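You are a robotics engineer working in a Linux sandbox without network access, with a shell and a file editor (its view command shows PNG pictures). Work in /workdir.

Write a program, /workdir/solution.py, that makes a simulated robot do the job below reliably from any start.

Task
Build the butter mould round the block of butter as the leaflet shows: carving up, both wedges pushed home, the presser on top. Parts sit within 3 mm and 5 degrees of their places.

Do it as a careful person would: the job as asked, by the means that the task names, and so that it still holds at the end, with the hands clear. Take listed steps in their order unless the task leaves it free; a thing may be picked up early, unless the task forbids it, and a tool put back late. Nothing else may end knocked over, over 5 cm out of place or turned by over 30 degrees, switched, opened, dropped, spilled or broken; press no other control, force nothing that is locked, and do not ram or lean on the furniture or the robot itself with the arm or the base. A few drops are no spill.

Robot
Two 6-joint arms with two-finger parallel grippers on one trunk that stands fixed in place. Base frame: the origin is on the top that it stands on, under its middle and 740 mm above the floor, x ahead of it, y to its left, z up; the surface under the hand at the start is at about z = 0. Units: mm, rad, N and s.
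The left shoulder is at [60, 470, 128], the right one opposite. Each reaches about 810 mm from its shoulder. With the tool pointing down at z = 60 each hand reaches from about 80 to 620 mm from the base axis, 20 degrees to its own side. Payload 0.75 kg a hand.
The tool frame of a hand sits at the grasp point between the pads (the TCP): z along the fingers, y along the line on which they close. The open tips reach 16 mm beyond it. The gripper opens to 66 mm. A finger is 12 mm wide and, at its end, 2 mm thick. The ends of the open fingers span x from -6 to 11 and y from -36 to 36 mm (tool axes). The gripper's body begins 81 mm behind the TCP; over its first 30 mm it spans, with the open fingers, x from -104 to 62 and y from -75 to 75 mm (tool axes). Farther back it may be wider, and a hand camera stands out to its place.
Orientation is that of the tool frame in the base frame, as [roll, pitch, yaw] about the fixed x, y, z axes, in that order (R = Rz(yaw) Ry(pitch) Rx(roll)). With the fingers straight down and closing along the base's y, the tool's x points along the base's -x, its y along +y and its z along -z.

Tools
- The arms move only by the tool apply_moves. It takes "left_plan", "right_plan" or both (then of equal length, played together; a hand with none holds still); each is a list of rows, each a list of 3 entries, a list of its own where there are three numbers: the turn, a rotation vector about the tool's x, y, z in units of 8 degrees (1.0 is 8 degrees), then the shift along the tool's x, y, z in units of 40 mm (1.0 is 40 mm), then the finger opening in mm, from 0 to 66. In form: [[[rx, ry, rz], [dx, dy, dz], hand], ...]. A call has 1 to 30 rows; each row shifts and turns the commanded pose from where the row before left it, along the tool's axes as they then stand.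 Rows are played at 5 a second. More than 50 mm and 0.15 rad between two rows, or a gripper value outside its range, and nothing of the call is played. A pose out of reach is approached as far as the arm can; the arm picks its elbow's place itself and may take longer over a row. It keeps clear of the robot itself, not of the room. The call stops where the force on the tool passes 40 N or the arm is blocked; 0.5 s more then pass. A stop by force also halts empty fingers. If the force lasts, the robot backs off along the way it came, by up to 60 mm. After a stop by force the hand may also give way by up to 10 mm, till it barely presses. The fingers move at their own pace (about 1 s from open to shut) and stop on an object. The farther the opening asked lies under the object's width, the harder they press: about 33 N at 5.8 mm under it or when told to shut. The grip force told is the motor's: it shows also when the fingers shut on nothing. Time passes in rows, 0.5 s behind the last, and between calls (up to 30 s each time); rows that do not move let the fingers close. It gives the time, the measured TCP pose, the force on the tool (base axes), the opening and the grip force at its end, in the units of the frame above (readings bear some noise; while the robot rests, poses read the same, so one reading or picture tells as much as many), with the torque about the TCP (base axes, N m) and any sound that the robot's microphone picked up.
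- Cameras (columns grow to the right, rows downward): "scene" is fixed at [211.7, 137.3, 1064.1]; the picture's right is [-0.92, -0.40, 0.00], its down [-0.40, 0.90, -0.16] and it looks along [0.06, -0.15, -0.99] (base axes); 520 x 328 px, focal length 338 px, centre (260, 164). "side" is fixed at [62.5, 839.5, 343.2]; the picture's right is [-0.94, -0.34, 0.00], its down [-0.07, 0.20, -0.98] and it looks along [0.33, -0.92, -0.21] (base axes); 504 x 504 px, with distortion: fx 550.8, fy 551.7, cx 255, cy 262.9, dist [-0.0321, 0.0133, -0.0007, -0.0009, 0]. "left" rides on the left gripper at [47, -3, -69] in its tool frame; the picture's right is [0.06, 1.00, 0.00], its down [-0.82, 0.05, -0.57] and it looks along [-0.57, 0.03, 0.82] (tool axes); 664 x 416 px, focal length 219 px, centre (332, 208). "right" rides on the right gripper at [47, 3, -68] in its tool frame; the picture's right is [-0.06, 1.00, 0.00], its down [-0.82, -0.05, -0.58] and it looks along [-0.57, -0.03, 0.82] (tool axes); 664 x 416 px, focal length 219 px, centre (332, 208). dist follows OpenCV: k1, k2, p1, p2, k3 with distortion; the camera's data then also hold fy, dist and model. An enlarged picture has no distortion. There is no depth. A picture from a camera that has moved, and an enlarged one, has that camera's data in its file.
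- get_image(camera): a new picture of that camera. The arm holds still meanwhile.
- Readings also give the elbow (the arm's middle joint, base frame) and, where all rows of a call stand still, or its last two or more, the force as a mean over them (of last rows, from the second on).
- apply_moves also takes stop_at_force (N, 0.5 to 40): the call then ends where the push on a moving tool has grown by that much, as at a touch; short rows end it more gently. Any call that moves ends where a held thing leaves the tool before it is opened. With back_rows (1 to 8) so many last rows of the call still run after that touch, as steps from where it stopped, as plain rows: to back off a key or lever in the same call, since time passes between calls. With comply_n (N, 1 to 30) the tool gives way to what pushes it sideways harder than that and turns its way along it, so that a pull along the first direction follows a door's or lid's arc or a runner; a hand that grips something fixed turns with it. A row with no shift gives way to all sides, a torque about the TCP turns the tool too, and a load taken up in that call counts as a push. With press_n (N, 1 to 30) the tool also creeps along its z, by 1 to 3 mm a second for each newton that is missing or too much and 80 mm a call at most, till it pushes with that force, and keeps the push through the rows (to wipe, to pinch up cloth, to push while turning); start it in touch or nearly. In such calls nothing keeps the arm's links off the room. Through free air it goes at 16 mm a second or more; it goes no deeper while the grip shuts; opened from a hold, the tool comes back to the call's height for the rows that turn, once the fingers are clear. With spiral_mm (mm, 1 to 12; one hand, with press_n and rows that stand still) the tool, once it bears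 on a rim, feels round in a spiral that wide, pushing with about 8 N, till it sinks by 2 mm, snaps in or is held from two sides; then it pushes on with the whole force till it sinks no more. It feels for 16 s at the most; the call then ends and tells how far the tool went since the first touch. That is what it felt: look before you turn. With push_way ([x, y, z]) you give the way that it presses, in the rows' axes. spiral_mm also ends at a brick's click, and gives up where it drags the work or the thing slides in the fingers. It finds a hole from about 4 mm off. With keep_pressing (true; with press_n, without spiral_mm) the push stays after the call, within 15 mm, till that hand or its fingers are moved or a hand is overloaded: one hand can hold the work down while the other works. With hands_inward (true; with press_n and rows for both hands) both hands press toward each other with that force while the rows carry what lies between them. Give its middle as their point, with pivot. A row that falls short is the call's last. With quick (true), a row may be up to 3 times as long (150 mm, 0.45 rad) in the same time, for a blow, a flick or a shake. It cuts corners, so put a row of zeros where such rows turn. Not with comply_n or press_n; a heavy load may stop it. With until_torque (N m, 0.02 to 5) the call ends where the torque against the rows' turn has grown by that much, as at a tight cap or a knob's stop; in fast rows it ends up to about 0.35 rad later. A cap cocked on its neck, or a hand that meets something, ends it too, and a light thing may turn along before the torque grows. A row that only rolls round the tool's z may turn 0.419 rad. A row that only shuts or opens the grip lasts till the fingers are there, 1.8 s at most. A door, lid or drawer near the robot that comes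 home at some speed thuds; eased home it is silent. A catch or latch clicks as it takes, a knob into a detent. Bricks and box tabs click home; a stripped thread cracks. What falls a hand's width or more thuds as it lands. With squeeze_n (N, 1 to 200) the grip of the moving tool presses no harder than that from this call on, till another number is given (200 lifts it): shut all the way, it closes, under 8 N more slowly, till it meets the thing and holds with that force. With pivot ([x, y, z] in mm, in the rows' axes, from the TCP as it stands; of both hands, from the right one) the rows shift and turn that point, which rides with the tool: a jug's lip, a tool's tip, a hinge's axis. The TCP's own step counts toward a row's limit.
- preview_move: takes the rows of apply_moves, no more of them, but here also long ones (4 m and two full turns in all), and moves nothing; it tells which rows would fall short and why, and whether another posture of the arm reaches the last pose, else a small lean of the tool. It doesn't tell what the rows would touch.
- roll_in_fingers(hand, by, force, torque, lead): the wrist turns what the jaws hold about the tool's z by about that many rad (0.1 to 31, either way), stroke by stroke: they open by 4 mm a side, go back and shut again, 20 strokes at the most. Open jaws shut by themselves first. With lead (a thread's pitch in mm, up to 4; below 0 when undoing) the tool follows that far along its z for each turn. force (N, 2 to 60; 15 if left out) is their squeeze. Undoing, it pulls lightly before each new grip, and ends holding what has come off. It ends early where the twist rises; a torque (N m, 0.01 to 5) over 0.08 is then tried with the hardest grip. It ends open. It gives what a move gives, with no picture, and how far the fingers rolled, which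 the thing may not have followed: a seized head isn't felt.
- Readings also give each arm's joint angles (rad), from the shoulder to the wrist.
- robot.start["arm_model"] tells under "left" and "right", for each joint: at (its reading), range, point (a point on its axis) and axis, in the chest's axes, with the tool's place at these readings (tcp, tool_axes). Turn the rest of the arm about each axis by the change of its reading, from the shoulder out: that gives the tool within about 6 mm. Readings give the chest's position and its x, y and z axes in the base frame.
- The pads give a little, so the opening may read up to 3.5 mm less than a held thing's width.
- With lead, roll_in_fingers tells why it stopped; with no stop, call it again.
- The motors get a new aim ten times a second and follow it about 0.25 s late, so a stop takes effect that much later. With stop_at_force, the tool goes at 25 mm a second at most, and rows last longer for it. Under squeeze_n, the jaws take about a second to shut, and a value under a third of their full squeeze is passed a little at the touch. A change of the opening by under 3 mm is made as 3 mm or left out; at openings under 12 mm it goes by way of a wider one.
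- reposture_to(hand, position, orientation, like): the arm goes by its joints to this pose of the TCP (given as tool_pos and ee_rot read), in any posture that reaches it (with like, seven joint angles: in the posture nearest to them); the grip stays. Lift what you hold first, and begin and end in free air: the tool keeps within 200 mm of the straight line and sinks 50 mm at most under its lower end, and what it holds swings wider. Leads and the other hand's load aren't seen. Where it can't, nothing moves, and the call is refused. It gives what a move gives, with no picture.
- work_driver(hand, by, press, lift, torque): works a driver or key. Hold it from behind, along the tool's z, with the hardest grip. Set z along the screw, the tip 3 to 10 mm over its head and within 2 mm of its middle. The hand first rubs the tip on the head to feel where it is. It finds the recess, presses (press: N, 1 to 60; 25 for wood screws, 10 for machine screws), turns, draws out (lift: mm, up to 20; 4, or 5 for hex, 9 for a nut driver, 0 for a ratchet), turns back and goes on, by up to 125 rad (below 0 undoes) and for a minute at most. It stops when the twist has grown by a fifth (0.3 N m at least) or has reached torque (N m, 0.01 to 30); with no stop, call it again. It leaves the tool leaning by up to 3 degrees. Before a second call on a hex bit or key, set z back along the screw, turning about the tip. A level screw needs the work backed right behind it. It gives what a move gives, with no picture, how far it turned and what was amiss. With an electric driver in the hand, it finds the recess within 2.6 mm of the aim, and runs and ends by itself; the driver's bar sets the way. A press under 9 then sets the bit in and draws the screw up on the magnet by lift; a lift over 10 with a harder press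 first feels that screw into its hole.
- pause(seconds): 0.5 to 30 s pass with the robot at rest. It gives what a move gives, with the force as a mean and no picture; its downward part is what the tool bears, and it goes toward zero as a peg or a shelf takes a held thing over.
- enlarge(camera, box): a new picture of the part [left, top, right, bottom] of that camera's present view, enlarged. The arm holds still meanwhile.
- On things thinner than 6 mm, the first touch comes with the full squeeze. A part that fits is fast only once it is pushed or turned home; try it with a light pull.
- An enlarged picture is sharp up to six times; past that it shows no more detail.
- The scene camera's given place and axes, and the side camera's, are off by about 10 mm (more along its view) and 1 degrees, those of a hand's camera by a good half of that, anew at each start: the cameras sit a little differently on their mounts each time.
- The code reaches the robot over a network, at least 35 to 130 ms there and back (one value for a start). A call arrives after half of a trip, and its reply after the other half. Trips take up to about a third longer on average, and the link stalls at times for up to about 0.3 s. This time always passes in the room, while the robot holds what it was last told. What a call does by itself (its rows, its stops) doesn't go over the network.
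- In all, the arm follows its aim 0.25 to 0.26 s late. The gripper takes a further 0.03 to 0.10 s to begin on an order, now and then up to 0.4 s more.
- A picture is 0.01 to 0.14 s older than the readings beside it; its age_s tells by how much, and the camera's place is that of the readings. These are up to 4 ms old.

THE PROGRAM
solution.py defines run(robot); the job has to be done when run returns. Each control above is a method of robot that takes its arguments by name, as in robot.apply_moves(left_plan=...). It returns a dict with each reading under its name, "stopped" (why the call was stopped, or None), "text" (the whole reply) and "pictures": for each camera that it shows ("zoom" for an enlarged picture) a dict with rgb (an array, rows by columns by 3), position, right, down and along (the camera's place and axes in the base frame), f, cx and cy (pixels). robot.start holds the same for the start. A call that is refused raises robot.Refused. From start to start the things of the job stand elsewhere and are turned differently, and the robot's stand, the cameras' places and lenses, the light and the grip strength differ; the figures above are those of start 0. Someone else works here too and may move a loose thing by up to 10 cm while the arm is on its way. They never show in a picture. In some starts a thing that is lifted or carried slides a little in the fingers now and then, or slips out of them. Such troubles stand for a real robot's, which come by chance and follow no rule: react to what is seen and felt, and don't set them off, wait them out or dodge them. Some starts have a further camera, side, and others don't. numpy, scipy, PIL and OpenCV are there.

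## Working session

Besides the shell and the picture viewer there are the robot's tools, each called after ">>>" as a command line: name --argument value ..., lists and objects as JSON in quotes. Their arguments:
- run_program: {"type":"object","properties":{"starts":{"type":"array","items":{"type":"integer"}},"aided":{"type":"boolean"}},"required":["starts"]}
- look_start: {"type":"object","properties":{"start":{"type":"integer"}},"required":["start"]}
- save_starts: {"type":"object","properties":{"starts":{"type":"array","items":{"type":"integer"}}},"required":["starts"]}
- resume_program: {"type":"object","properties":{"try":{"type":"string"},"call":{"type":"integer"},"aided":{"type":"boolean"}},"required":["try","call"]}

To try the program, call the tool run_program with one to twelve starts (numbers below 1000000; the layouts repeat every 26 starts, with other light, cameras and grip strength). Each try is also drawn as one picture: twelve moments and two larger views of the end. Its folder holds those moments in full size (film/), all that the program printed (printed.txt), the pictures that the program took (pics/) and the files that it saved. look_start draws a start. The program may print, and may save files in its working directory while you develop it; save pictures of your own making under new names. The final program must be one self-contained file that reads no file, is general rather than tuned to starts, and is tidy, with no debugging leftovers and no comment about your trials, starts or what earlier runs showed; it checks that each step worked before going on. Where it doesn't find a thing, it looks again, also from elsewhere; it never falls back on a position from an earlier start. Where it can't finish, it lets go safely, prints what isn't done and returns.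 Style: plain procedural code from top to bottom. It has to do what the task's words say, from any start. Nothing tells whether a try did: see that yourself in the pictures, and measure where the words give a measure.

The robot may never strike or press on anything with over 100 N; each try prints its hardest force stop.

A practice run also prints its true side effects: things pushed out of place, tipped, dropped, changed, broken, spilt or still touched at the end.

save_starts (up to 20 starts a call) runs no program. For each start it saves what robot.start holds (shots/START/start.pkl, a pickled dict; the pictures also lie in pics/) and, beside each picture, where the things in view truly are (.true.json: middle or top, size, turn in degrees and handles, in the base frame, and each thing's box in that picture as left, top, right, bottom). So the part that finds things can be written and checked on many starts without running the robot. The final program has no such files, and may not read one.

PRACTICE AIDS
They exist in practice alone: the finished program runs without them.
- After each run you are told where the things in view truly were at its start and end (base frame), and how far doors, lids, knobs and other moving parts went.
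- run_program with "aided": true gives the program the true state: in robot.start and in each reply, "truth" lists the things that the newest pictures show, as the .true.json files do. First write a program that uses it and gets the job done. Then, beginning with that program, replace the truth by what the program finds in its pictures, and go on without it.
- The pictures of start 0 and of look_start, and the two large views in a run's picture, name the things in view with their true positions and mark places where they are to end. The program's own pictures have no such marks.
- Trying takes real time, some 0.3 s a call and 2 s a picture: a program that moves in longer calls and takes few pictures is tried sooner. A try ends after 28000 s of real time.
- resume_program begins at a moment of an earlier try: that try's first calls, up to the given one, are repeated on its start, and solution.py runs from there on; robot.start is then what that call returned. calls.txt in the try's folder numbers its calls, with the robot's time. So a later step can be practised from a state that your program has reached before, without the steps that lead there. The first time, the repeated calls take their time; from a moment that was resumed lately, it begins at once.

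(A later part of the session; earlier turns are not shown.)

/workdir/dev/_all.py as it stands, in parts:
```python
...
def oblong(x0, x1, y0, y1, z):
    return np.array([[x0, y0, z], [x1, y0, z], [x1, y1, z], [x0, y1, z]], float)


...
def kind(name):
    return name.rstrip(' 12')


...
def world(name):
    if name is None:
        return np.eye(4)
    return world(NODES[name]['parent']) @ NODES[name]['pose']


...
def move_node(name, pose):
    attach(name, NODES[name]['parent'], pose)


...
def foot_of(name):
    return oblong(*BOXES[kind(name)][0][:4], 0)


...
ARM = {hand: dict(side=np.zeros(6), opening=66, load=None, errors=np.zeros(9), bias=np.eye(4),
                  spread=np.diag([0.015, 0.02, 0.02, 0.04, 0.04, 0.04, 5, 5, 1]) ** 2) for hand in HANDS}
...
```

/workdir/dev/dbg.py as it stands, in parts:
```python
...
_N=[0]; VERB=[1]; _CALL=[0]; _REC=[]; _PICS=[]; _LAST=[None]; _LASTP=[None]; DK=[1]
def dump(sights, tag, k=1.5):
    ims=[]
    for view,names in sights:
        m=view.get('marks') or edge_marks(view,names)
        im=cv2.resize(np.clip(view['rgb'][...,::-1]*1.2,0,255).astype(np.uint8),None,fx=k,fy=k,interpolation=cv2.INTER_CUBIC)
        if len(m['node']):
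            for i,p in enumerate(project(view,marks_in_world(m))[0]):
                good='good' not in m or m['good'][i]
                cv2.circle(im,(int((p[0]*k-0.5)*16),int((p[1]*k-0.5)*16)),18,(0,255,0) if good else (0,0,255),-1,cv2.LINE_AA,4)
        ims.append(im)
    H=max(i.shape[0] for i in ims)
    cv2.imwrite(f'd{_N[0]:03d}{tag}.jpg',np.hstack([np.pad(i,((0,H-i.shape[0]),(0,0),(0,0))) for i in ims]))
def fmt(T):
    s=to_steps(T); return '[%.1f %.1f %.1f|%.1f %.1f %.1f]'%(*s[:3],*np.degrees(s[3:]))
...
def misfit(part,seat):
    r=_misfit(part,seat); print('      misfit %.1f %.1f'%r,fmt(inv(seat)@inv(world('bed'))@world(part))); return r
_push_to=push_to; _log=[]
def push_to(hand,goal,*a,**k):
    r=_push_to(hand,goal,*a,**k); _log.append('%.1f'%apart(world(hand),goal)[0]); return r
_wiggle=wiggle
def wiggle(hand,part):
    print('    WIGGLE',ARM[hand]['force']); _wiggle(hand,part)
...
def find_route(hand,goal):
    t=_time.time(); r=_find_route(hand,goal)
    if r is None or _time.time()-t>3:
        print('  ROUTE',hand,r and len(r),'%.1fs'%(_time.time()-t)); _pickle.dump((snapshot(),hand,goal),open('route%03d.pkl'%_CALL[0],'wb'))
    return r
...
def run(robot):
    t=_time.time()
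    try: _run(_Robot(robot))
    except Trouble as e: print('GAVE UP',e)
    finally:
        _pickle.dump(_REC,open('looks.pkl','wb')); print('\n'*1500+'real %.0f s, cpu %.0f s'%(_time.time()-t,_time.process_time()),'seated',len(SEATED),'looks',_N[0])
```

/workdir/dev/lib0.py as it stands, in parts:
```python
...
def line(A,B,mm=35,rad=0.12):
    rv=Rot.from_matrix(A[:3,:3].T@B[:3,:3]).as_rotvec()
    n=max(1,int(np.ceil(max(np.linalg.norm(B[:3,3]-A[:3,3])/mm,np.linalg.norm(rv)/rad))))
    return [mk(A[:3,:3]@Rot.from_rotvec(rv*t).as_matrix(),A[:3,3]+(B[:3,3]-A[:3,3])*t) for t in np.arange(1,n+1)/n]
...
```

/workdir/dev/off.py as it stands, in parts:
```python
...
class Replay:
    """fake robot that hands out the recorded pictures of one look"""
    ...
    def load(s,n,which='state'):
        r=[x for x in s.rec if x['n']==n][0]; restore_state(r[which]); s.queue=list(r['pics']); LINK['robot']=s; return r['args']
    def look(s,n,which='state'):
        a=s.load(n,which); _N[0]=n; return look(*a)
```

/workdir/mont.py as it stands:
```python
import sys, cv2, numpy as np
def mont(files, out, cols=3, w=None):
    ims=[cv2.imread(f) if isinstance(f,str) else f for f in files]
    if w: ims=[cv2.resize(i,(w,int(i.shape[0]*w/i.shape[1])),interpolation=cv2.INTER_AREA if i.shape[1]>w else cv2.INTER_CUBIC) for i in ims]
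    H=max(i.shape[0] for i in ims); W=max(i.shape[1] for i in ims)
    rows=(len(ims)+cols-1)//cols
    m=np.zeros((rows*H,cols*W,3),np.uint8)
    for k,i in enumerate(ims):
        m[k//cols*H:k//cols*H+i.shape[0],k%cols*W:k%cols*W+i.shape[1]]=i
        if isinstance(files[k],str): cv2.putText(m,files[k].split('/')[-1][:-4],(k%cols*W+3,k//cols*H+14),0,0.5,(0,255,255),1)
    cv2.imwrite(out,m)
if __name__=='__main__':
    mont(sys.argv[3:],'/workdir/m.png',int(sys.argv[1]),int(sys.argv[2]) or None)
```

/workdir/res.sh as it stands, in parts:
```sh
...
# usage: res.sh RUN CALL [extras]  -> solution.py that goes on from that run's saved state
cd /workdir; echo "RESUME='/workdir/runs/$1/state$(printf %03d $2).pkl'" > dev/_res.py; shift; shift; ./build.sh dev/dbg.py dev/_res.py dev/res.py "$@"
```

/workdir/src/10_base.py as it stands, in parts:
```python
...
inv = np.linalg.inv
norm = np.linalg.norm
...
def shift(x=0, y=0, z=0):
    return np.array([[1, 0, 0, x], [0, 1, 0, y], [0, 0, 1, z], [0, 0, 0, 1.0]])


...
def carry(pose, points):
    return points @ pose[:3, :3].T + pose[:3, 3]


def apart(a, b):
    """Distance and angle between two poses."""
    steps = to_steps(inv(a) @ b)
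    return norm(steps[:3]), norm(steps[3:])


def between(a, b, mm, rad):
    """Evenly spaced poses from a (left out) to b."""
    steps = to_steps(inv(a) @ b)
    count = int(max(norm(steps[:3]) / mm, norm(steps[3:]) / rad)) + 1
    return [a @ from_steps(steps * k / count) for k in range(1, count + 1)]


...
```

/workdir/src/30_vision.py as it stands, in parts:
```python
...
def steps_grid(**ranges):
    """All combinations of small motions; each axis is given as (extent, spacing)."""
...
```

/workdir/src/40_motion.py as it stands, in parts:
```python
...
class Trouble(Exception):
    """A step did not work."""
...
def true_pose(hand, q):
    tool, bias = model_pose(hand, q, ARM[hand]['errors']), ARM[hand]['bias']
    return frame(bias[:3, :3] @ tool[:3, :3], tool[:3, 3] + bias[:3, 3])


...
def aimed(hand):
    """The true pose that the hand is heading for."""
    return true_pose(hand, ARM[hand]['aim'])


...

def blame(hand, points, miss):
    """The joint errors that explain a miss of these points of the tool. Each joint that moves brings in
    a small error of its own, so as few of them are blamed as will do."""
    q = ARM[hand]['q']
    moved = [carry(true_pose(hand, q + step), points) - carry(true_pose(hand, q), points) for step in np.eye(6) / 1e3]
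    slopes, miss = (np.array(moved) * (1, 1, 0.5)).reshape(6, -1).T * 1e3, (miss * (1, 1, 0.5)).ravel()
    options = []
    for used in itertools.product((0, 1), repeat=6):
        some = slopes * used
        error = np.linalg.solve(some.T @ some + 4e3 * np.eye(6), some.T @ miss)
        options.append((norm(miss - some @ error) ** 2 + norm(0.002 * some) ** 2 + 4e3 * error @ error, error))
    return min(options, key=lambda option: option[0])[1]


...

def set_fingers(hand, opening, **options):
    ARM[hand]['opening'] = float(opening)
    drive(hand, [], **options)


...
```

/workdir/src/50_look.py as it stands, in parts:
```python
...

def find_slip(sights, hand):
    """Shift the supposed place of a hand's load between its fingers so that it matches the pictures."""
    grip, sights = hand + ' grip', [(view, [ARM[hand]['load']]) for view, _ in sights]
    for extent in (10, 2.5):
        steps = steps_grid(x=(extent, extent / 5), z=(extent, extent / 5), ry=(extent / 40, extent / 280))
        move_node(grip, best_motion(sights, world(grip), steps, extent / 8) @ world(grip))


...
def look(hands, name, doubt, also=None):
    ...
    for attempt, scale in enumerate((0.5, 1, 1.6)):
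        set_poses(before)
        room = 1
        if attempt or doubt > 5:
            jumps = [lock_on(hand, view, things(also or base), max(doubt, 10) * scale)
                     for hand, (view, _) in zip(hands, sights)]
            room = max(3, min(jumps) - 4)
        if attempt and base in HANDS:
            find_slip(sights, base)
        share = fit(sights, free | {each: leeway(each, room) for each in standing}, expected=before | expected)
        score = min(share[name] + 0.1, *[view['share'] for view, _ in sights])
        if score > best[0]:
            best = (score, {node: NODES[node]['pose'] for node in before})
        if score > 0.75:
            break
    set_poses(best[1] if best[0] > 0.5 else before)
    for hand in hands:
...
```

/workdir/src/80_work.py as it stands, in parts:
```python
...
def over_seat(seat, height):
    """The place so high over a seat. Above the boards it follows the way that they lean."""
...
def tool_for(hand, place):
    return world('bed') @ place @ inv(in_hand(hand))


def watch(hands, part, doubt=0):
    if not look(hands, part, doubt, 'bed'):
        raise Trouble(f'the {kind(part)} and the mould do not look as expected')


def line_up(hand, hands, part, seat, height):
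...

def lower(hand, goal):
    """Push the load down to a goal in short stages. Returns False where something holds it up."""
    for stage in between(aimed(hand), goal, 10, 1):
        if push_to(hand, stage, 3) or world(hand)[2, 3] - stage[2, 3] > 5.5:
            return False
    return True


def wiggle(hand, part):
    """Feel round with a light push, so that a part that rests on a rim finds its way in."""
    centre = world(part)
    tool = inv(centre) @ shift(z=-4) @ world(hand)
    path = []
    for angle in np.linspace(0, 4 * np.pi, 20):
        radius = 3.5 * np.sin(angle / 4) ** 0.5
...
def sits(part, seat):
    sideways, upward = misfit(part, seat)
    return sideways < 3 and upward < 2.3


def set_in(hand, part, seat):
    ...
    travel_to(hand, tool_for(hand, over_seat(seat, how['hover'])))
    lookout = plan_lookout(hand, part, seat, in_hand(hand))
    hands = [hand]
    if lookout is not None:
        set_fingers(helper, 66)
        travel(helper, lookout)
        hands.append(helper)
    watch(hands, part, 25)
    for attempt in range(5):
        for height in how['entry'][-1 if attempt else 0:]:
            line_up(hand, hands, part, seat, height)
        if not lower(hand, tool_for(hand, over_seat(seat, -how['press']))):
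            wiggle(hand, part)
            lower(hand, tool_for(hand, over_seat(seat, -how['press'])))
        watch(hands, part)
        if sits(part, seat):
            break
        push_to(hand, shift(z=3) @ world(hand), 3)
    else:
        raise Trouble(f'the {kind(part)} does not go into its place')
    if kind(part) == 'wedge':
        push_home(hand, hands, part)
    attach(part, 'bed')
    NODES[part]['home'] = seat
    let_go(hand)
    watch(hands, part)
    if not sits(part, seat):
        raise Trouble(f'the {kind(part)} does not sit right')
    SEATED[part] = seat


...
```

>>> run_program --starts '[10,4,38]' --aided true

```text
start 10: the program ran to its end; ended at 345 s after 212 calls; force stops 0; side effects: mould side1 is still touched; picture: runs/019_start10/film.png
truly, at the start (base frame, mm): butter mould bed middle [269.0, 44.0, 32.0], turned -7.0 degrees; carved wheat plate middle [263.0, 202.0, 8.0], turned -21.0 degrees; block of cold butter middle [237.0, 425.0, 28.0], turned -87.0 degrees; grooved side board middle [427.0, 263.0, 61.0], turned -83.0 degrees; grooved side board middle [478.0, 269.0, 61.0], turned -83.0 degrees; end board middle [441.0, -111.0, 48.0], turned -23.0 degrees; end board middle [489.0, -131.0, 48.0], turned -23.0 degrees; wedge middle [341.0, -217.0, 57.0], turned -93.0 degrees; tie bar middle [103.0, -186.0, 8.0], turned -67.0 degrees; wedge middle [338.0, -279.0, 57.0], turned -93.0 degrees; tie bar middle [191.0, -335.0, 8.0], turned -92.0 degrees; presser middle [231.0, -86.0, 30.0], turned 9.0 degrees; long drying block middle [452.0, 266.0, 12.0], turned -83.0 degrees; wedge block middle [339.0, -248.0, 18.0], turned -93.0 degrees; short drying block middle [465.0, -121.0, 12.0],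 turned -113.0 degrees; butter slab middle [271.0, 417.0, 3.0], turned -68.0 degrees
truly, at the end (base frame, mm): butter mould bed middle [268.0, 44.0, 32.0], turned -7.0 degrees; carved wheat plate middle [267.0, 44.0, 26.0], turned -7.0 degrees; block of cold butter middle [267.0, 47.0, 55.0], turned 173.0 degrees; grooved side board middle [265.0, 10.0, 208.0], turned 173.0 degrees; grooved side board middle [477.0, 269.0, 61.0], turned -83.0 degrees; end board middle [441.0, -111.0, 48.0], turned -23.0 degrees; end board middle [489.0, -131.0, 48.0], turned -23.0 degrees; wedge middle [341.0, -217.0, 57.0], turned -93.0 degrees; tie bar middle [103.0, -186.0, 8.0], turned -67.0 degrees; wedge middle [338.0, -279.0, 57.0], turned -93.0 degrees; tie bar middle [191.0, -335.0, 8.0], turned -92.0 degrees; presser middle [231.0, -86.0, 30.0], turned 9.0 degrees; wedge block middle [339.0, -248.0, 18.0], turned -93.0 degrees; short drying block middle [465.0, -121.0, 12.0], turned -113.0 degrees; long drying block middle [451.0, 266.0, 12.0], turned -83.0 degrees; leaflet middle [644.0, 39.0, 133.0], turned -88.0 degrees
 at[ 1. -0. 74.] z[-0. -0. -1.] x[-1.  0.  0.] 0s
  look023 c168 FAILED 0.12 v0.39,0.57 / 0.08 v0.34,0.55 / 0.08 v0.34,0.55 l[0.0 0.0 0.0|-0.0 -0.0 0.0] r[0.0 0.0 0.0|0.0 0.0 0.0] g[0.1 0.0 0.5|-0.3 -0.4 -0.3] go 2.1
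TROUBLE the side board and the mould do not look as expected
PLAN c184 side board 1 left 0.4 at[ 1. -0. 74.] z[-0. -0. -1.] x[-1.  0.  0.] 0s
  look024 c190 FAILED 0.12 v0.37,0.59 / 0.08 v0.33,0.57 / 0.10 v0.32,0.57 l[0.0 0.0 0.0|0.0 0.0 -0.0] r[0.0 0.0 0.0|-0.0 0.0 -0.0] g[0.1 0.0 0.5|-0.3 -0.4 -0.3] go 2.0
TROUBLE the side board and the mould do not look as expected
PLAN c206 side board 1 left 0.4 at[ 1. -0. 74.] z[-0. -0. -1.] x[-1.  0.  0.] 0s
  look025 c212 FAILED 0.11 v0.33,0.57 / 0.10 v0.34,0.57 / 0.10 v0.34,0.57 l[0.0 0.0 0.0|-0.0 -0.0 -0.0] r[0.0 0.0 -0.0|0.0 -0.0 0.0] g[0.1 0.0 0.5|-0.3 -0.4 -0.3] go 1.5
TROUBLE the side board and the mould do not look as expected
GAVE UP the side board and the mould do not look as expected




























































































































































































































































































































































































































































































































































































































































































































































































































































































































































































































































































































































































































































































































































































































































































































































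real 360 s, cpu 63 s seated 2 looks 26

start 4: the program ran to its end; ended at 1036 s after 647 calls; force stops 0; side effects: none; picture: runs/019_start4/film.png
truly, at the start (base frame, mm): butter mould bed middle [220.0, -32.0, 32.0], turned -172.0 degrees; carved wheat plate middle [224.0, 122.0, 8.0], turned 175.0 degrees; block of cold butter middle [252.0, 345.0, 28.0], turned -174.0 degrees; grooved side board middle [389.0, 290.0, 61.0], turned -101.0 degrees; grooved side board middle [440.0, 280.0, 61.0], turned -101.0 degrees; end board middle [284.0, -243.0, 48.0], turned 3.0 degrees; end board middle [336.0, -240.0, 48.0], turned 3.0 degrees; wedge middle [443.0, -267.0, 57.0], turned -62.0 degrees; tie bar middle [348.0, -400.0, 8.0], turned 172.0 degrees; wedge middle [472.0, -322.0, 57.0], turned -62.0 degrees; tie bar middle [226.0, -372.0, 8.0], turned 57.0 degrees; presser middle [446.0, -91.0, 30.0], turned 40.0 degrees; short drying block middle [310.0, -241.0, 12.0], turned -87.0 degrees; long drying block middle [415.0, 285.0, 12.0], turned -101.0 degrees; wedge block middle [458.0, -295.0, 18.0], turned -62.0 degrees; butter slab middle [283.0, 326.0, 3.0], turned -84.0 degrees
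truly, at the end (base frame, mm): butter mould bed middle [220.0, -33.0, 32.0], turned -171.0 degrees; carved wheat plate middle [221.0, -33.0, 26.0], turned -171.0 degrees; block of cold butter middle [220.0, -32.0, 55.0], turned -172.0 degrees; grooved side board middle [225.0, -69.0, 65.0], turned -171.0 degrees; grooved side board middle [215.0, 3.0, 65.0], turned 8.0 degrees; end board middle [285.0, -23.0, 58.0], turned -172.0 degrees; end board middle [155.0, -43.0, 58.0], turned 9.0 degrees; wedge middle [214.0, 15.0, 67.0], turned -172.0 degrees; tie bar middle [299.0, -21.0, 105.0], turned 8.0 degrees; wedge middle [228.0, -80.0, 67.0], turned -171.0 degrees; tie bar middle [141.0, -44.0, 105.0], turned 8.0 degrees; presser middle [221.0, -34.0, 107.0], turned 9.0 degrees; butter slab middle [283.0, 326.0, 3.0], turned -84.0 degrees; short drying block middle [308.0, -242.0, 12.0], turned -87.0 degrees; long drying block middle [413.0, 285.0, 12.0], turned -101.0 degrees; wedge block middle [457.0, -295.0, 18.0], turned -62.0 degrees
7 0.9 [-0.2 1.5 -0.7|-0.4 0.0 -0.2]
  look100 c593  0.78 v0.90,0.83 go 2.4 1.4 0.8
      misfit 0.7 0.8 [-0.2 -0.3 0.3|-0.9 -0.1 -0.3]
  look101 c598  0.85 v0.92,0.90 go 2.5 3.6 3.1
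      misfit 2.6 3.6 [-1.6 -1.5 2.9|-1.1 0.2 -0.4]
  look102 c607  0.79 v0.90,0.84 go 0.7 0.9 2.1 1.0 0.5 0.5 0.5
      misfit 1.2 0.8 [-0.7 -0.7 -0.0|-0.6 0.5 0.2]
  look103 c615  0.78 v0.90,0.84 go 1.2 2.4 1.4 1.4 1.6 0.8
      misfit 2.2 2.1 [-1.3 -1.7 0.8|-0.8 0.8 0.0]
  look104 c623  0.79 v0.90,0.84 go 2.2 2.4 1.0 1.6 1.5 1.5
      misfit 1.0 1.1 [-0.9 0.0 0.8|-0.3 0.1 -0.1]
  look105 c631  0.79 v0.91,0.85 go 1.8 1.2 1.3 1.0 1.4 1.6
      misfit 2.8 1.4 [2.7 0.8 -0.7|-0.1 -0.7 -0.0]
  look106 c635  0.80 v0.90,0.85 go 1.6 0.6
      misfit 1.1 0.8 [-0.0 -1.0 0.4|-0.5 -0.2 0.1]
  look107 c640  0.88 v0.93,0.92 go 1.2 1.3 1.4
      misfit 0.7 0.9 [-0.3 0.6 0.5|-0.4 -0.2 -0.0]
  look108 c645  0.89 v0.94,0.91 go 3.0
      misfit 1.2 0.2 [-0.3 1.1 -0.1|0.1 -0.1 -0.0]




























































































































































































































































































































































































































































































































































































































































































































































































































































































































































































































































































































































































































































































































































































































































































































































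real 1044 s, cpu 189 s seated 11 looks 109

start 38: the program ran to its end; ended at 861 s after 488 calls; force stops 0; side effects: none; picture: runs/019_start38/film.png
truly, at the start (base frame, mm): butter mould bed middle [392.0, 65.0, 32.0], turned 158.0 degrees; carved wheat plate middle [163.0, 267.0, 8.0], turned -145.0 degrees; block of cold butter middle [251.0, 543.0, 27.0], turned 106.0 degrees; grooved side board middle [428.0, 356.0, 61.0], turned -89.0 degrees; grooved side board middle [480.0, 357.0, 61.0], turned -89.0 degrees; end board middle [425.0, -125.0, 48.0], turned -7.0 degrees; end board middle [476.0, -131.0, 48.0], turned -7.0 degrees; wedge middle [484.0, -250.0, 57.0], turned -56.0 degrees; tie bar middle [183.0, 5.0, 8.0], turned -159.0 degrees; wedge middle [519.0, -302.0, 57.0], turned -56.0 degrees; tie bar middle [104.0, -233.0, 8.0], turned -19.0 degrees; presser middle [290.0, -136.0, 30.0], turned -150.0 degrees; short drying block middle [451.0, -128.0, 12.0], turned -97.0 degrees; wedge block middle [501.0, -276.0, 18.0], turned -56.0 degrees; long drying block middle [454.0, 357.0, 12.0], turned -89.0 degrees; leaflet middle [653.0, 86.0, 133.0], turned -92.0 degrees
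truly, at the end (base frame, mm): butter mould bed middle [393.0, 64.0, 32.0], turned 158.0 degrees; carved wheat plate middle [394.0, 64.0, 26.0], turned 158.0 degrees; block of cold butter middle [395.0, 64.0, 55.0], turned -22.0 degrees; grooved side board middle [380.0, 31.0, 65.0], turned 158.0 degrees; grooved side board middle [407.0, 97.0, 65.0], turned -22.0 degrees; end board middle [454.0, 40.0, 58.0], turned -22.0 degrees; end board middle [333.0, 88.0, 58.0], turned -22.0 degrees; wedge middle [410.0, 109.0, 67.0], turned 158.0 degrees; tie bar middle [319.0, 93.0, 105.0], turned -22.0 degrees; wedge middle [376.0, 20.0, 67.0], turned -22.0 degrees; tie bar middle [469.0, 34.0, 105.0], turned 158.0 degrees; presser middle [395.0, 65.0, 107.0], turned 158.0 degrees; butter slab middle [291.0, 453.0, 3.0], turned -87.0 degrees; long drying block middle [453.0, 357.0, 12.0], turned -89.0 degrees
[-0.1 0.2 0.3|-0.8 0.3 0.2]
  look080 c439  0.78 v0.85,0.88 go 3.7 3.3 3.1
      misfit 1.4 1.6 [-1.0 -0.6 0.2|-0.3 1.5 -0.3]
  look081 c444  0.81 v0.84,0.91 go 2.5
      misfit 1.2 1.4 [-1.0 -0.6 -0.8|-0.3 0.6 -0.0]
PLAN c444 presser left 0.7 at[ 0.  0. 47.] z[-0.   0.5 -0.9] x[-0.  -0.9 -0.5] 1s
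  look082 c448  0.93 v0.93 l[1.8 -1.6 0.1|0.2 0.1 -0.0] go
  look083 c451  0.93 v0.93 go 3.8 0.9
  look084 c453  0.93 v0.93 go 1.4
  look085 c464  0.76 v0.82,0.78 l[0.5 -0.4 -0.3|0.0 0.1 -0.1] r[-0.4 0.6 -0.8|0.1 0.1 -0.1] g[0.4 -0.1 0.9|0.4 -0.1 -0.6] go 1.8 0.5 5.2
  look086 c468  0.78 v0.81,0.79 go 1.4 0.8
      misfit 1.4 1.2 [0.9 0.7 -1.0|-0.1 -0.2 -0.3]
  look087 c476  0.75 v0.78,0.78 go 1.4 1.0 2.2 1.7 1.9 2.1
      misfit 0.7 0.4 [0.2 -0.6 0.1|-0.0 0.3 -0.1]
  look088 c481  0.86 v0.86,0.87 go 2.7 2.8 3.2
      misfit 1.9 2.3 [-1.5 -1.0 1.7|-0.1 0.5 -0.1]
  look089 c486  0.91 v0.88,0.86 go 2.7
      misfit 1.4 0.1 [-0.9 -1.0 -0.0|0.1 -0.0 -0.1]




























































































































































































































































































































































































































































































































































































































































































































































































































































































































































































































































































































































































































































































































































































































































































































































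real 877 s, cpu 155 s seated 11 looks 90
```

```bash
cd /workdir; grep -v '^$' runs/019_start10/printed.txt | cut -c1-200 | sed -n 1,45p; python3 mont.py 1 1328 runs/019_start10/d021.jpg runs/019_start10/d022.jpg; python3 - <<'E'
p='dev/dbg.py'; s=open(p).read()
s=s.replace("print('\\n'*1500+'real","_say('real")
s=s.replace("def dump(sights","import builtins as _b\n_say=_b.print; _LOG=[None]\ndef print(*a,**k):\n    if _LOG[0]:\n        _say(*a,file=_LOG[0],flush=True)\n        if str(a[0]).strip().startswith(('TROUBLE','GAVE','STOP','SOUND','Not done','Done')): _say('c%d'%_CALL[0],' '.join(map(str,a))[:130])\n    else: _say(*a,**k)\ndef dump(sights",1)
s=s.replace("    t=_time.time()\n    try: _run","    t=_time.time(); _LOG[0]=open('log.txt','w')\n    try: _run")
open(p,'w').write(s)
E
```

```text
SEARCH scene camera 10 missing []
PLAN c28 plate left 1.7 at[30.  0.  8.] z[-0.2  0.  -1. ] x[-1.   0.   0.2] 3s
  look000 c32  0.96 v0.96 l[-0.7 0.4 -0.9|0.1 -0.1 0.1] go
  look001 c35  0.97 v0.97 go 2.0 1.4
  look002 c37  0.97 v0.97 go 0.8
  look003 c48  0.94 v0.98,0.91 l[-2.8 1.3 -0.6|0.6 -0.4 0.2] r[3.6 4.0 -3.9|-0.7 -0.3 0.0] g[-0.0 0.0 0.3|-0.1 -0.1 -0.0] go 1.3 2.1
  look004 c51  0.97 v0.97,0.94 go 1.5
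      misfit 1.1 1.4 [-0.8 -0.7 1.2|0.0 0.2 -0.0]
  look005 c55  0.97 v0.97,0.94 go 0.7 3.4
      misfit 1.4 0.5 [-0.8 -0.2 -0.1|-0.5 -0.1 -0.6]
  look006 c60  0.96 v0.97,0.94 go 2.8
      misfit 1.3 0.5 [-0.7 -0.2 -0.3|-0.2 -0.1 -0.5]
PLAN c60 butter left 0.2 at[ 0.  0. 34.] z[ 0. -0. -1.] x[1. 0. 0.] 2s
  look007 c65  0.93 v0.93 l[-0.1 2.3 1.5|-0.2 0.0 0.0] go
  look008 c68  0.95 v0.95 go 1.5 1.0
  look009 c70  0.92 v0.92 go 1.3
  look010 c80  0.90 v0.89,0.96 l[-0.9 0.6 -0.1|0.4 -0.3 -0.0] r[1.4 0.5 -0.1|0.0 -0.1 0.0] g[-0.6 0.3 -0.3|0.2 0.3 -0.2] go 0.4 3.0
  look011 c83  0.77 v0.88,0.90 go 0.4
      misfit 0.9 1.1 [0.5 0.4 -0.8|0.3 0.2 -0.3]
  look012 c86  0.85 v0.89,0.91 go 1.8
      misfit 1.3 1.2 [1.1 0.7 1.0|0.5 -0.0 0.0]
  look013 c91  0.92 v0.93,0.90 go 2.6
      misfit 2.0 0.3 [1.2 1.1 -0.2|-0.1 -0.0 0.3]
PLAN c91 side board 1 left 0.6 at[ 0.  0. 72.] z[ 0.  0. -1.] x[-1.  0.  0.] 2s
  look014 c95  0.96 v0.98 l[0.6 -0.4 0.9|0.3 -0.2 -0.0] go
  look015 c99  0.96 v0.98 go 1.7 1.8 0.6
  look016 c101  0.96 v0.98 go 1.6
  look017 c110  0.82 v0.91,0.81 l[1.0 -0.6 0.1|0.2 0.1 -0.1] r[0.2 0.8 -0.1|0.0 -0.2 -0.0] g[-0.1 -0.1 0.4|-0.0 -0.3 -0.4] go 1.7 3.4
  look018 c118  0.87 v0.92,0.87 go 1.2 0.9 1.0 1.6 1.9 1.0
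      misfit 1.9 0.4 [0.5 1.3 0.1|0.2 0.2 -0.3]
  look019 c126  0.86 v0.94,0.84 go 1.3 3.0 1.7 1.7 1.3 1.4
      misfit 2.0 1.5 [0.1 -1.7 0.8|-0.6 0.4 -0.2]
  look020 c132  0.91 v0.95,0.88 go 2.7 2.1 1.4 1.9
      misfit 0.8 3.0 [0.3 -0.3 -2.5|-0.4 0.3 -0.3]
  look021 c138  0.89 v0.94,0.86 go 3.1 2.6 1.4 0.9
      misfit 0.7 0.9 [0.6 0.1 0.5|0.2 0.3 -0.1]
  look022 c146 FAILED 0.16 v0.44,0.60 / 0.13 v0.38,0.58 / 0.18 v0.44,0.62 go 23.8 8.1 3.3 18.1 8.3 2.6
TROUBLE the side board and the mould do not look as expected
SEARCH scene camera 1 missing [] ('tie bar 2', '[106.0 -190.6 0.0|0.0 0.0 -157.5]')
PLAN c162 side board 1 left 0.4 at[ 1. -0. 74.] z[-0. -0. -1.] x[-1.  0.  0.] 0s
  look023 c168 FAILED 0.12 v0.39,0.57 / 0.08 v0.34,0.55 / 0.08 v0.34,0.55 l[0.0 0.0 0.0|-0.0 -0.0 0.0] r[0.0 0.0 0.0|0.0 0.0 0.0] g[0.1 0.0 0.5|-0.3 -0.4 -0.3] go 2.1
TROUBLE the side board and the mould do not look as expected
PLAN c184 side board 1 left 0.4 at[ 1. -0. 74.] z[-0. -0. -1.] x[-1.  0.  0.] 0s
  look024 c190 FAILED 0.12 v0.37,0.59 / 0.08 v0.33,0.57 / 0.10 v0.32,0.57 l[0.0 0.0 0.0|0.0 0.0 -0.0] r[0.0 0.0 0.0|-0.0 0.0 -0.0] g[0.1 0.0 0.5|-0.3 -0.4 -0.3] go 2.0
TROUBLE the side board and the mould do not look as expected
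```

View /workdir/runs/019_start10/d022.jpg

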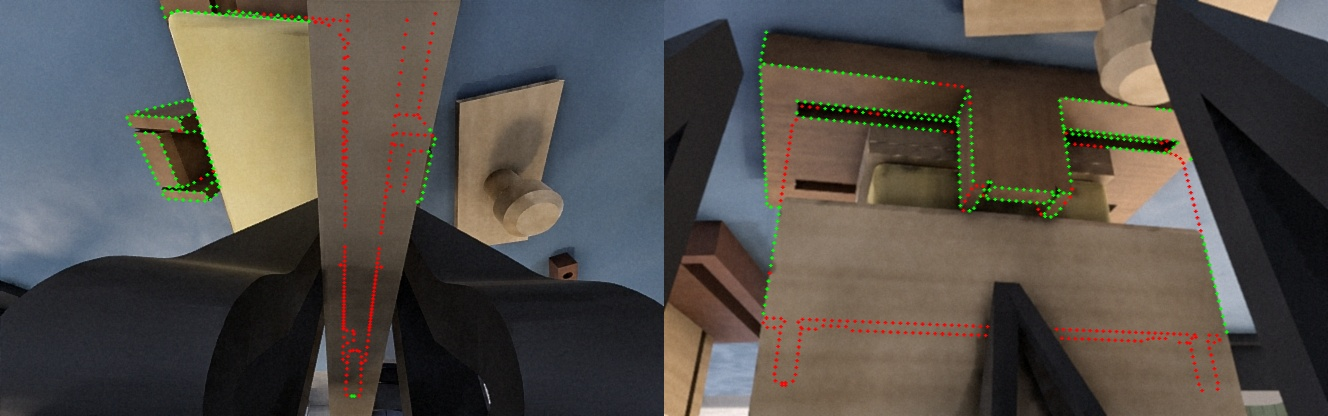

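```bash
cd /workdir && sed -n 130,147p runs/019_start10/calls.txt | tr '\n' ';'; ls runs/019_start10/film; python3 mont.py 1 1328 runs/019_start10/d017.jpg runs/019_start10/d021.jpg
```

```text
130 198.4 s apply_moves;131 198.5 s enlarge;132 198.6 s enlarge;133 200.2 s apply_moves;134 201.2 s apply_moves;135 202.2 s apply_moves;136 203.2 s apply_moves;137 203.2 s enlarge;138 203.3 s enlarge;139 206.7 s apply_moves;140 208.3 s apply_moves;141 209.5 s apply_moves;142 210.4 s apply_moves;143 211.8 s apply_moves;144 213.0 s apply_moves;145 213.1 s enlarge;146 213.1 s enlarge;147 219.5 s apply_moves;00_0s.png
01_11s.png
02_47s.png
03_66s.png
04_92s.png
05_116s.png
06_147s.png
07_179s.png
08_225s.png
09_255s.png
10_320s.png
11_345s.png
```

View /workdir/m.png

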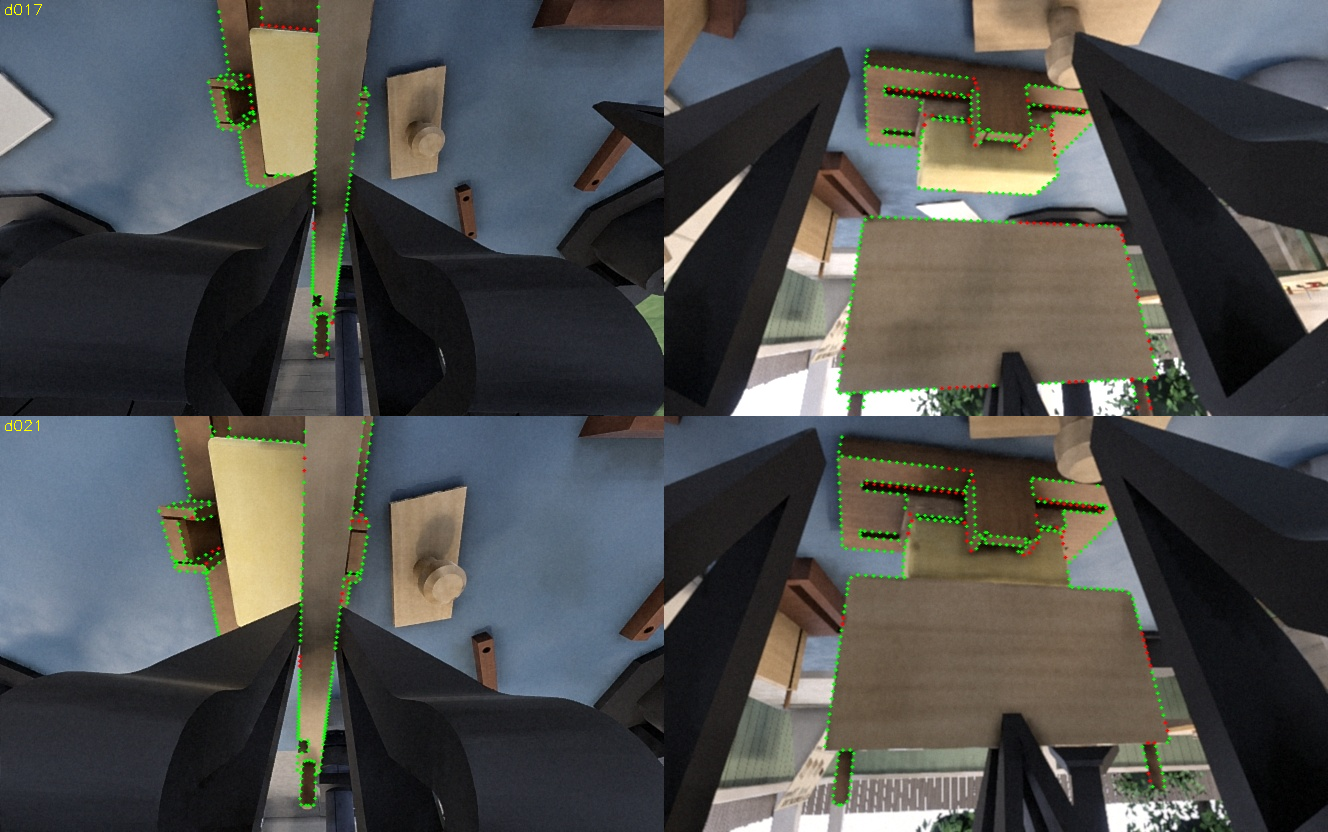

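```bash
cd /workdir && cat > dev/x1.py <<'E'
exec(open('dev/off.py').read())
np.set_printoptions(precision=3)
R=Replay('019_start10')
for n,w in((20,'after'),(21,'state'),(21,'after'),(22,'state')):
    R.load(n,w); B=inv(world('bed')); a=ARM['left']
    print(n,w,'board',fmt(B@world('side board 1')),'butter',fmt(B@world('butter')),'q',a['q'],'aim',a['aim'],a['gap'],a['force'])
E
python3 dev/x1.py
```

```text
20 after board [0.3 35.7 79.5|-0.4 0.3 -0.3] butter [1.4 0.8 32.8|-0.0 0.0 0.2] q [ 1.171  0.545  0.991 -0.049  1.635 -2.068] aim [ 1.166  0.545  0.986 -0.04   1.64  -2.067] 11.5 [-0.1  0.8 -0.8]
21 state board [0.3 35.9 82.5|0.0 0.3 -0.0] butter [1.4 0.8 32.8|-0.0 0.0 0.2] q [ 1.169  0.539  0.991 -0.045  1.635 -2.066] aim [ 1.166  0.543  0.986 -0.04   1.639 -2.068] 11.5 [ 0.4 -0.2 -3.6]
21 after board [0.6 36.1 82.5|0.2 0.3 -0.1] butter [1.4 0.6 32.9|-0.0 0.0 0.1] q [ 1.169  0.539  0.991 -0.045  1.635 -2.066] aim [ 1.166  0.543  0.986 -0.04   1.639 -2.068] 11.5 [ 0.4 -0.2 -3.6]
22 state board [-1.9 36.3 21.4|-0.2 -0.4 -0.1] butter [1.4 0.6 32.9|-0.0 0.0 0.1] q [ 1.161  0.571  1.141 -0.038  1.464 -2.075] aim [ 1.166  0.559  1.159 -0.042  1.451 -2.067] 11.5 [ 1.4 -1.7 -2.2]
```

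```bash
cd /workdir && cat > dev/x1.py <<'E'
exec(open('dev/off.py').read())
import os; os.chdir('/tmp')
R=Replay('019_start10')
for dz in (30,42,55):
    a=R.load(22); move_node('side board 1',shift(z=dz)@world('side board 1')); _N[0]=dz; look(*a); B=inv(world('bed'))
    print(dz,'board',fmt(B@world('side board 1')),'butter',fmt(B@world('butter')))
E
python3 dev/x1.py
```

```text
  look030 c0  0.52 v0.65,0.81 / 0.82 v0.90,0.88 go
30 board [-0.7 36.9 62.7|0.6 -0.2 -0.3] butter [2.1 -3.0 32.7|0.0 -0.0 -0.2]
  look042 c0  0.81 v0.89,0.88 go
42 board [-0.7 36.8 62.7|0.5 -0.2 -0.3] butter [2.1 -2.9 32.7|0.0 -0.0 -0.1]
  look055 c0  0.30 v0.73,0.72 / 0.45 v0.69,0.79 / 0.16 v0.70,0.66 go
55 board [-1.2 36.4 63.7|-0.8 0.5 -0.1] butter [2.0 -2.4 32.8|-0.0 0.0 0.2]
```

```bash
cd /workdir && python3 - <<'E'
p='src/40_motion.py'; s=open(p).read()
old=s[s.index('def blame('):s.index('def set_fingers(')]
new='''def miss_of(hand, goal):
    """Points that matter, in the tool's axes: the foot of its load, or the jaws. And how far they are off."""
    points = oblong(-8, 8, -30, 30, 13)
    if ARM[hand]['load']:
        points = carry(inv(world(hand)) @ world(ARM[hand]['load']), foot_of(ARM[hand]['load']))
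    return points, carry(world(hand), points) - carry(goal, points)


def allow_for(hand, points, miss):
    """Put a miss down to errors of the joints, so that the next move makes up for it. Each joint that
    moves brings in a small error of its own, so as few of them are used as will do."""
    q = ARM[hand]['q']
    moved = [carry(true_pose(hand, q + step), points) - carry(true_pose(hand, q), points) for step in np.eye(6) / 1e3]
    slopes, miss = (np.array(moved) * (1, 1, 0.5)).reshape(6, -1).T * 1e3, (miss * (1, 1, 0.5)).ravel()
    options = []
    for used in itertools.product((0, 1), repeat=6):
        some = slopes * used
        error = np.linalg.solve(some.T @ some + 4e3 * np.eye(6), some.T @ miss)
        options.append((norm(miss - some @ error) ** 2 + norm(0.002 * some) ** 2 + 4e3 * error @ error, error))
    error = min(options, key=lambda option: option[0])[1]
    ARM[hand]['aim'] = ARM[hand]['aim'] + 0.85 * error
    return error.any()


def go_to(hand, goal, mm=12, within=1.5):
    """Bring the hand to a pose through free air, in a straight line, and correct what it falls short."""
    for tries_left in range(5, -1, -1):
        stopped = push_to(hand, goal, mm)
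        points, miss = miss_of(hand, goal)
        if stopped or norm(miss.mean(0)) > 9:
            raise Trouble(f'the {hand} hand met something')
        if norm(miss * (1, 1, 0.5), axis=1).max() < within or not tries_left or not allow_for(hand, points, miss):
            return


'''
s=s.replace(old,new)
open(p,'w').write(s)

p='src/80_work.py'; s=open(p).read()
old=s[s.index('def lower('):s.index('def wiggle(')]
new='''def lower(hand, goal):
    """Let the load down to a goal in short stages, keeping it in line. Returns False where something holds it up."""
    for stage in between(aimed(hand), goal, 8, 1):
        for _ in range(3):
            stopped = push_to(hand, stage, 3)
            points, miss = miss_of(hand, stage)
            if stopped or miss[:, 2].mean() > 5:
                return False
            if norm(miss[:, :2], axis=1).max() < 1.6 or not allow_for(hand, points, miss * (1, 1, 0)):
                break
    return True


'''
s=s.replace(old,new)
old=s[s.index("    for attempt in range(5):\n        for height in how['entry']"):s.index("    if kind(part) == 'wedge':")]
new='''    for attempt in range(5):
        heights = [height for height in how['entry'] if height > misfit(part, seat)[1] - 8 or not attempt]
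        for upper, under in zip(how['entry'], [*how['entry'][1:], -how['press']]):
            if attempt and under > misfit(part, seat)[1] + 2:
                continue
            line_up(hand, hands, part, seat, upper)
            if not lower(hand, tool_for(hand, over_seat(seat, under))):
                wiggle(hand, part)
                if not lower(hand, tool_for(hand, over_seat(seat, under))):
                    break
        watch(hands, part)
        if sits(part, seat):
            break
        push_to(hand, shift(z=3) @ world(hand), 3)
    else:
        raise Trouble(f'the {kind(part)} does not go into its place')
'''.replace("        heights = [height for height in how['entry'] if height > misfit(part, seat)[1] - 8 or not attempt]\n","")
s=s.replace(old,new)
open(p,'w').write(s)

p='src/50_look.py'; s=open(p).read()
s=s.replace("def find_slip(sights, hand):","def find_slip(sights, hand, extents):")
s=s.replace("    for extent in (10, 2.5):\n        steps = steps_grid(x=(extent, extent / 5), z=(extent, extent / 5), ry=(extent / 40, extent / 280))","    for extent in extents:\n        steps = steps_grid(x=(extent, extent / 7), z=(extent, extent / 7), ry=(extent / 45, extent / 450))")
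s=s.replace("steps, extent / 8) @ world(grip))","steps, extent / 10) @ world(grip))")
s=s.replace("            find_slip(sights, base)","            find_slip(sights, base, (45, 12, 3)[2 - attempt:])")
open(p,'w').write(s)

p='dev/dbg.py'; s=open(p).read()
s=s.replace("r=_push_to(hand,goal,*a,**k); _log.append('%.1f'%apart(world(hand),goal)[0]); return r","r=_push_to(hand,goal,*a,**k); m=miss_of(hand,goal)[1]; _log.append('%.1f%+.0f'%(norm(m[:,:2],axis=1).max(),m[:,2].mean())); return r")
open(p,'w').write(s)
E
./mkall.sh; cat > dev/x1.py <<'E'
exec(open('dev/off.py').read())
import os; os.chdir('/tmp')
R=Replay('019_start10')
for n in (22,23,24): t=time.time(); R.look(n); print(time.time()-t)
E
python3 dev/x1.py; ./build.sh dev/dbg.py
```

```text
  look022 c0  0.16 v0.44,0.60 / 0.06 v0.38,0.56 / 0.55 v0.54,0.84 go
6.118530035018921
  look023 c0  0.12 v0.39,0.57 / 0.08 v0.34,0.55 / 0.88 v0.93,0.80 l[0.3 -0.5 0.7|0.1 0.1 -0.0] r[0.8 0.2 0.7|-0.0 -0.1 -0.0] g[-2.2 -0.5 -40.3|-0.7 -0.2 -0.3] go
5.248352766036987
  look024 c0  0.12 v0.37,0.59 / 0.11 v0.34,0.58 / 0.91 v0.94,0.84 l[0.1 -0.5 -0.0|-0.0 0.1 0.0] r[0.4 0.1 0.3|-0.0 -0.1 -0.1] g[-2.2 -0.3 -40.3|-0.5 -0.2 -0.3] go
4.847164869308472
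1730 solution.py
```

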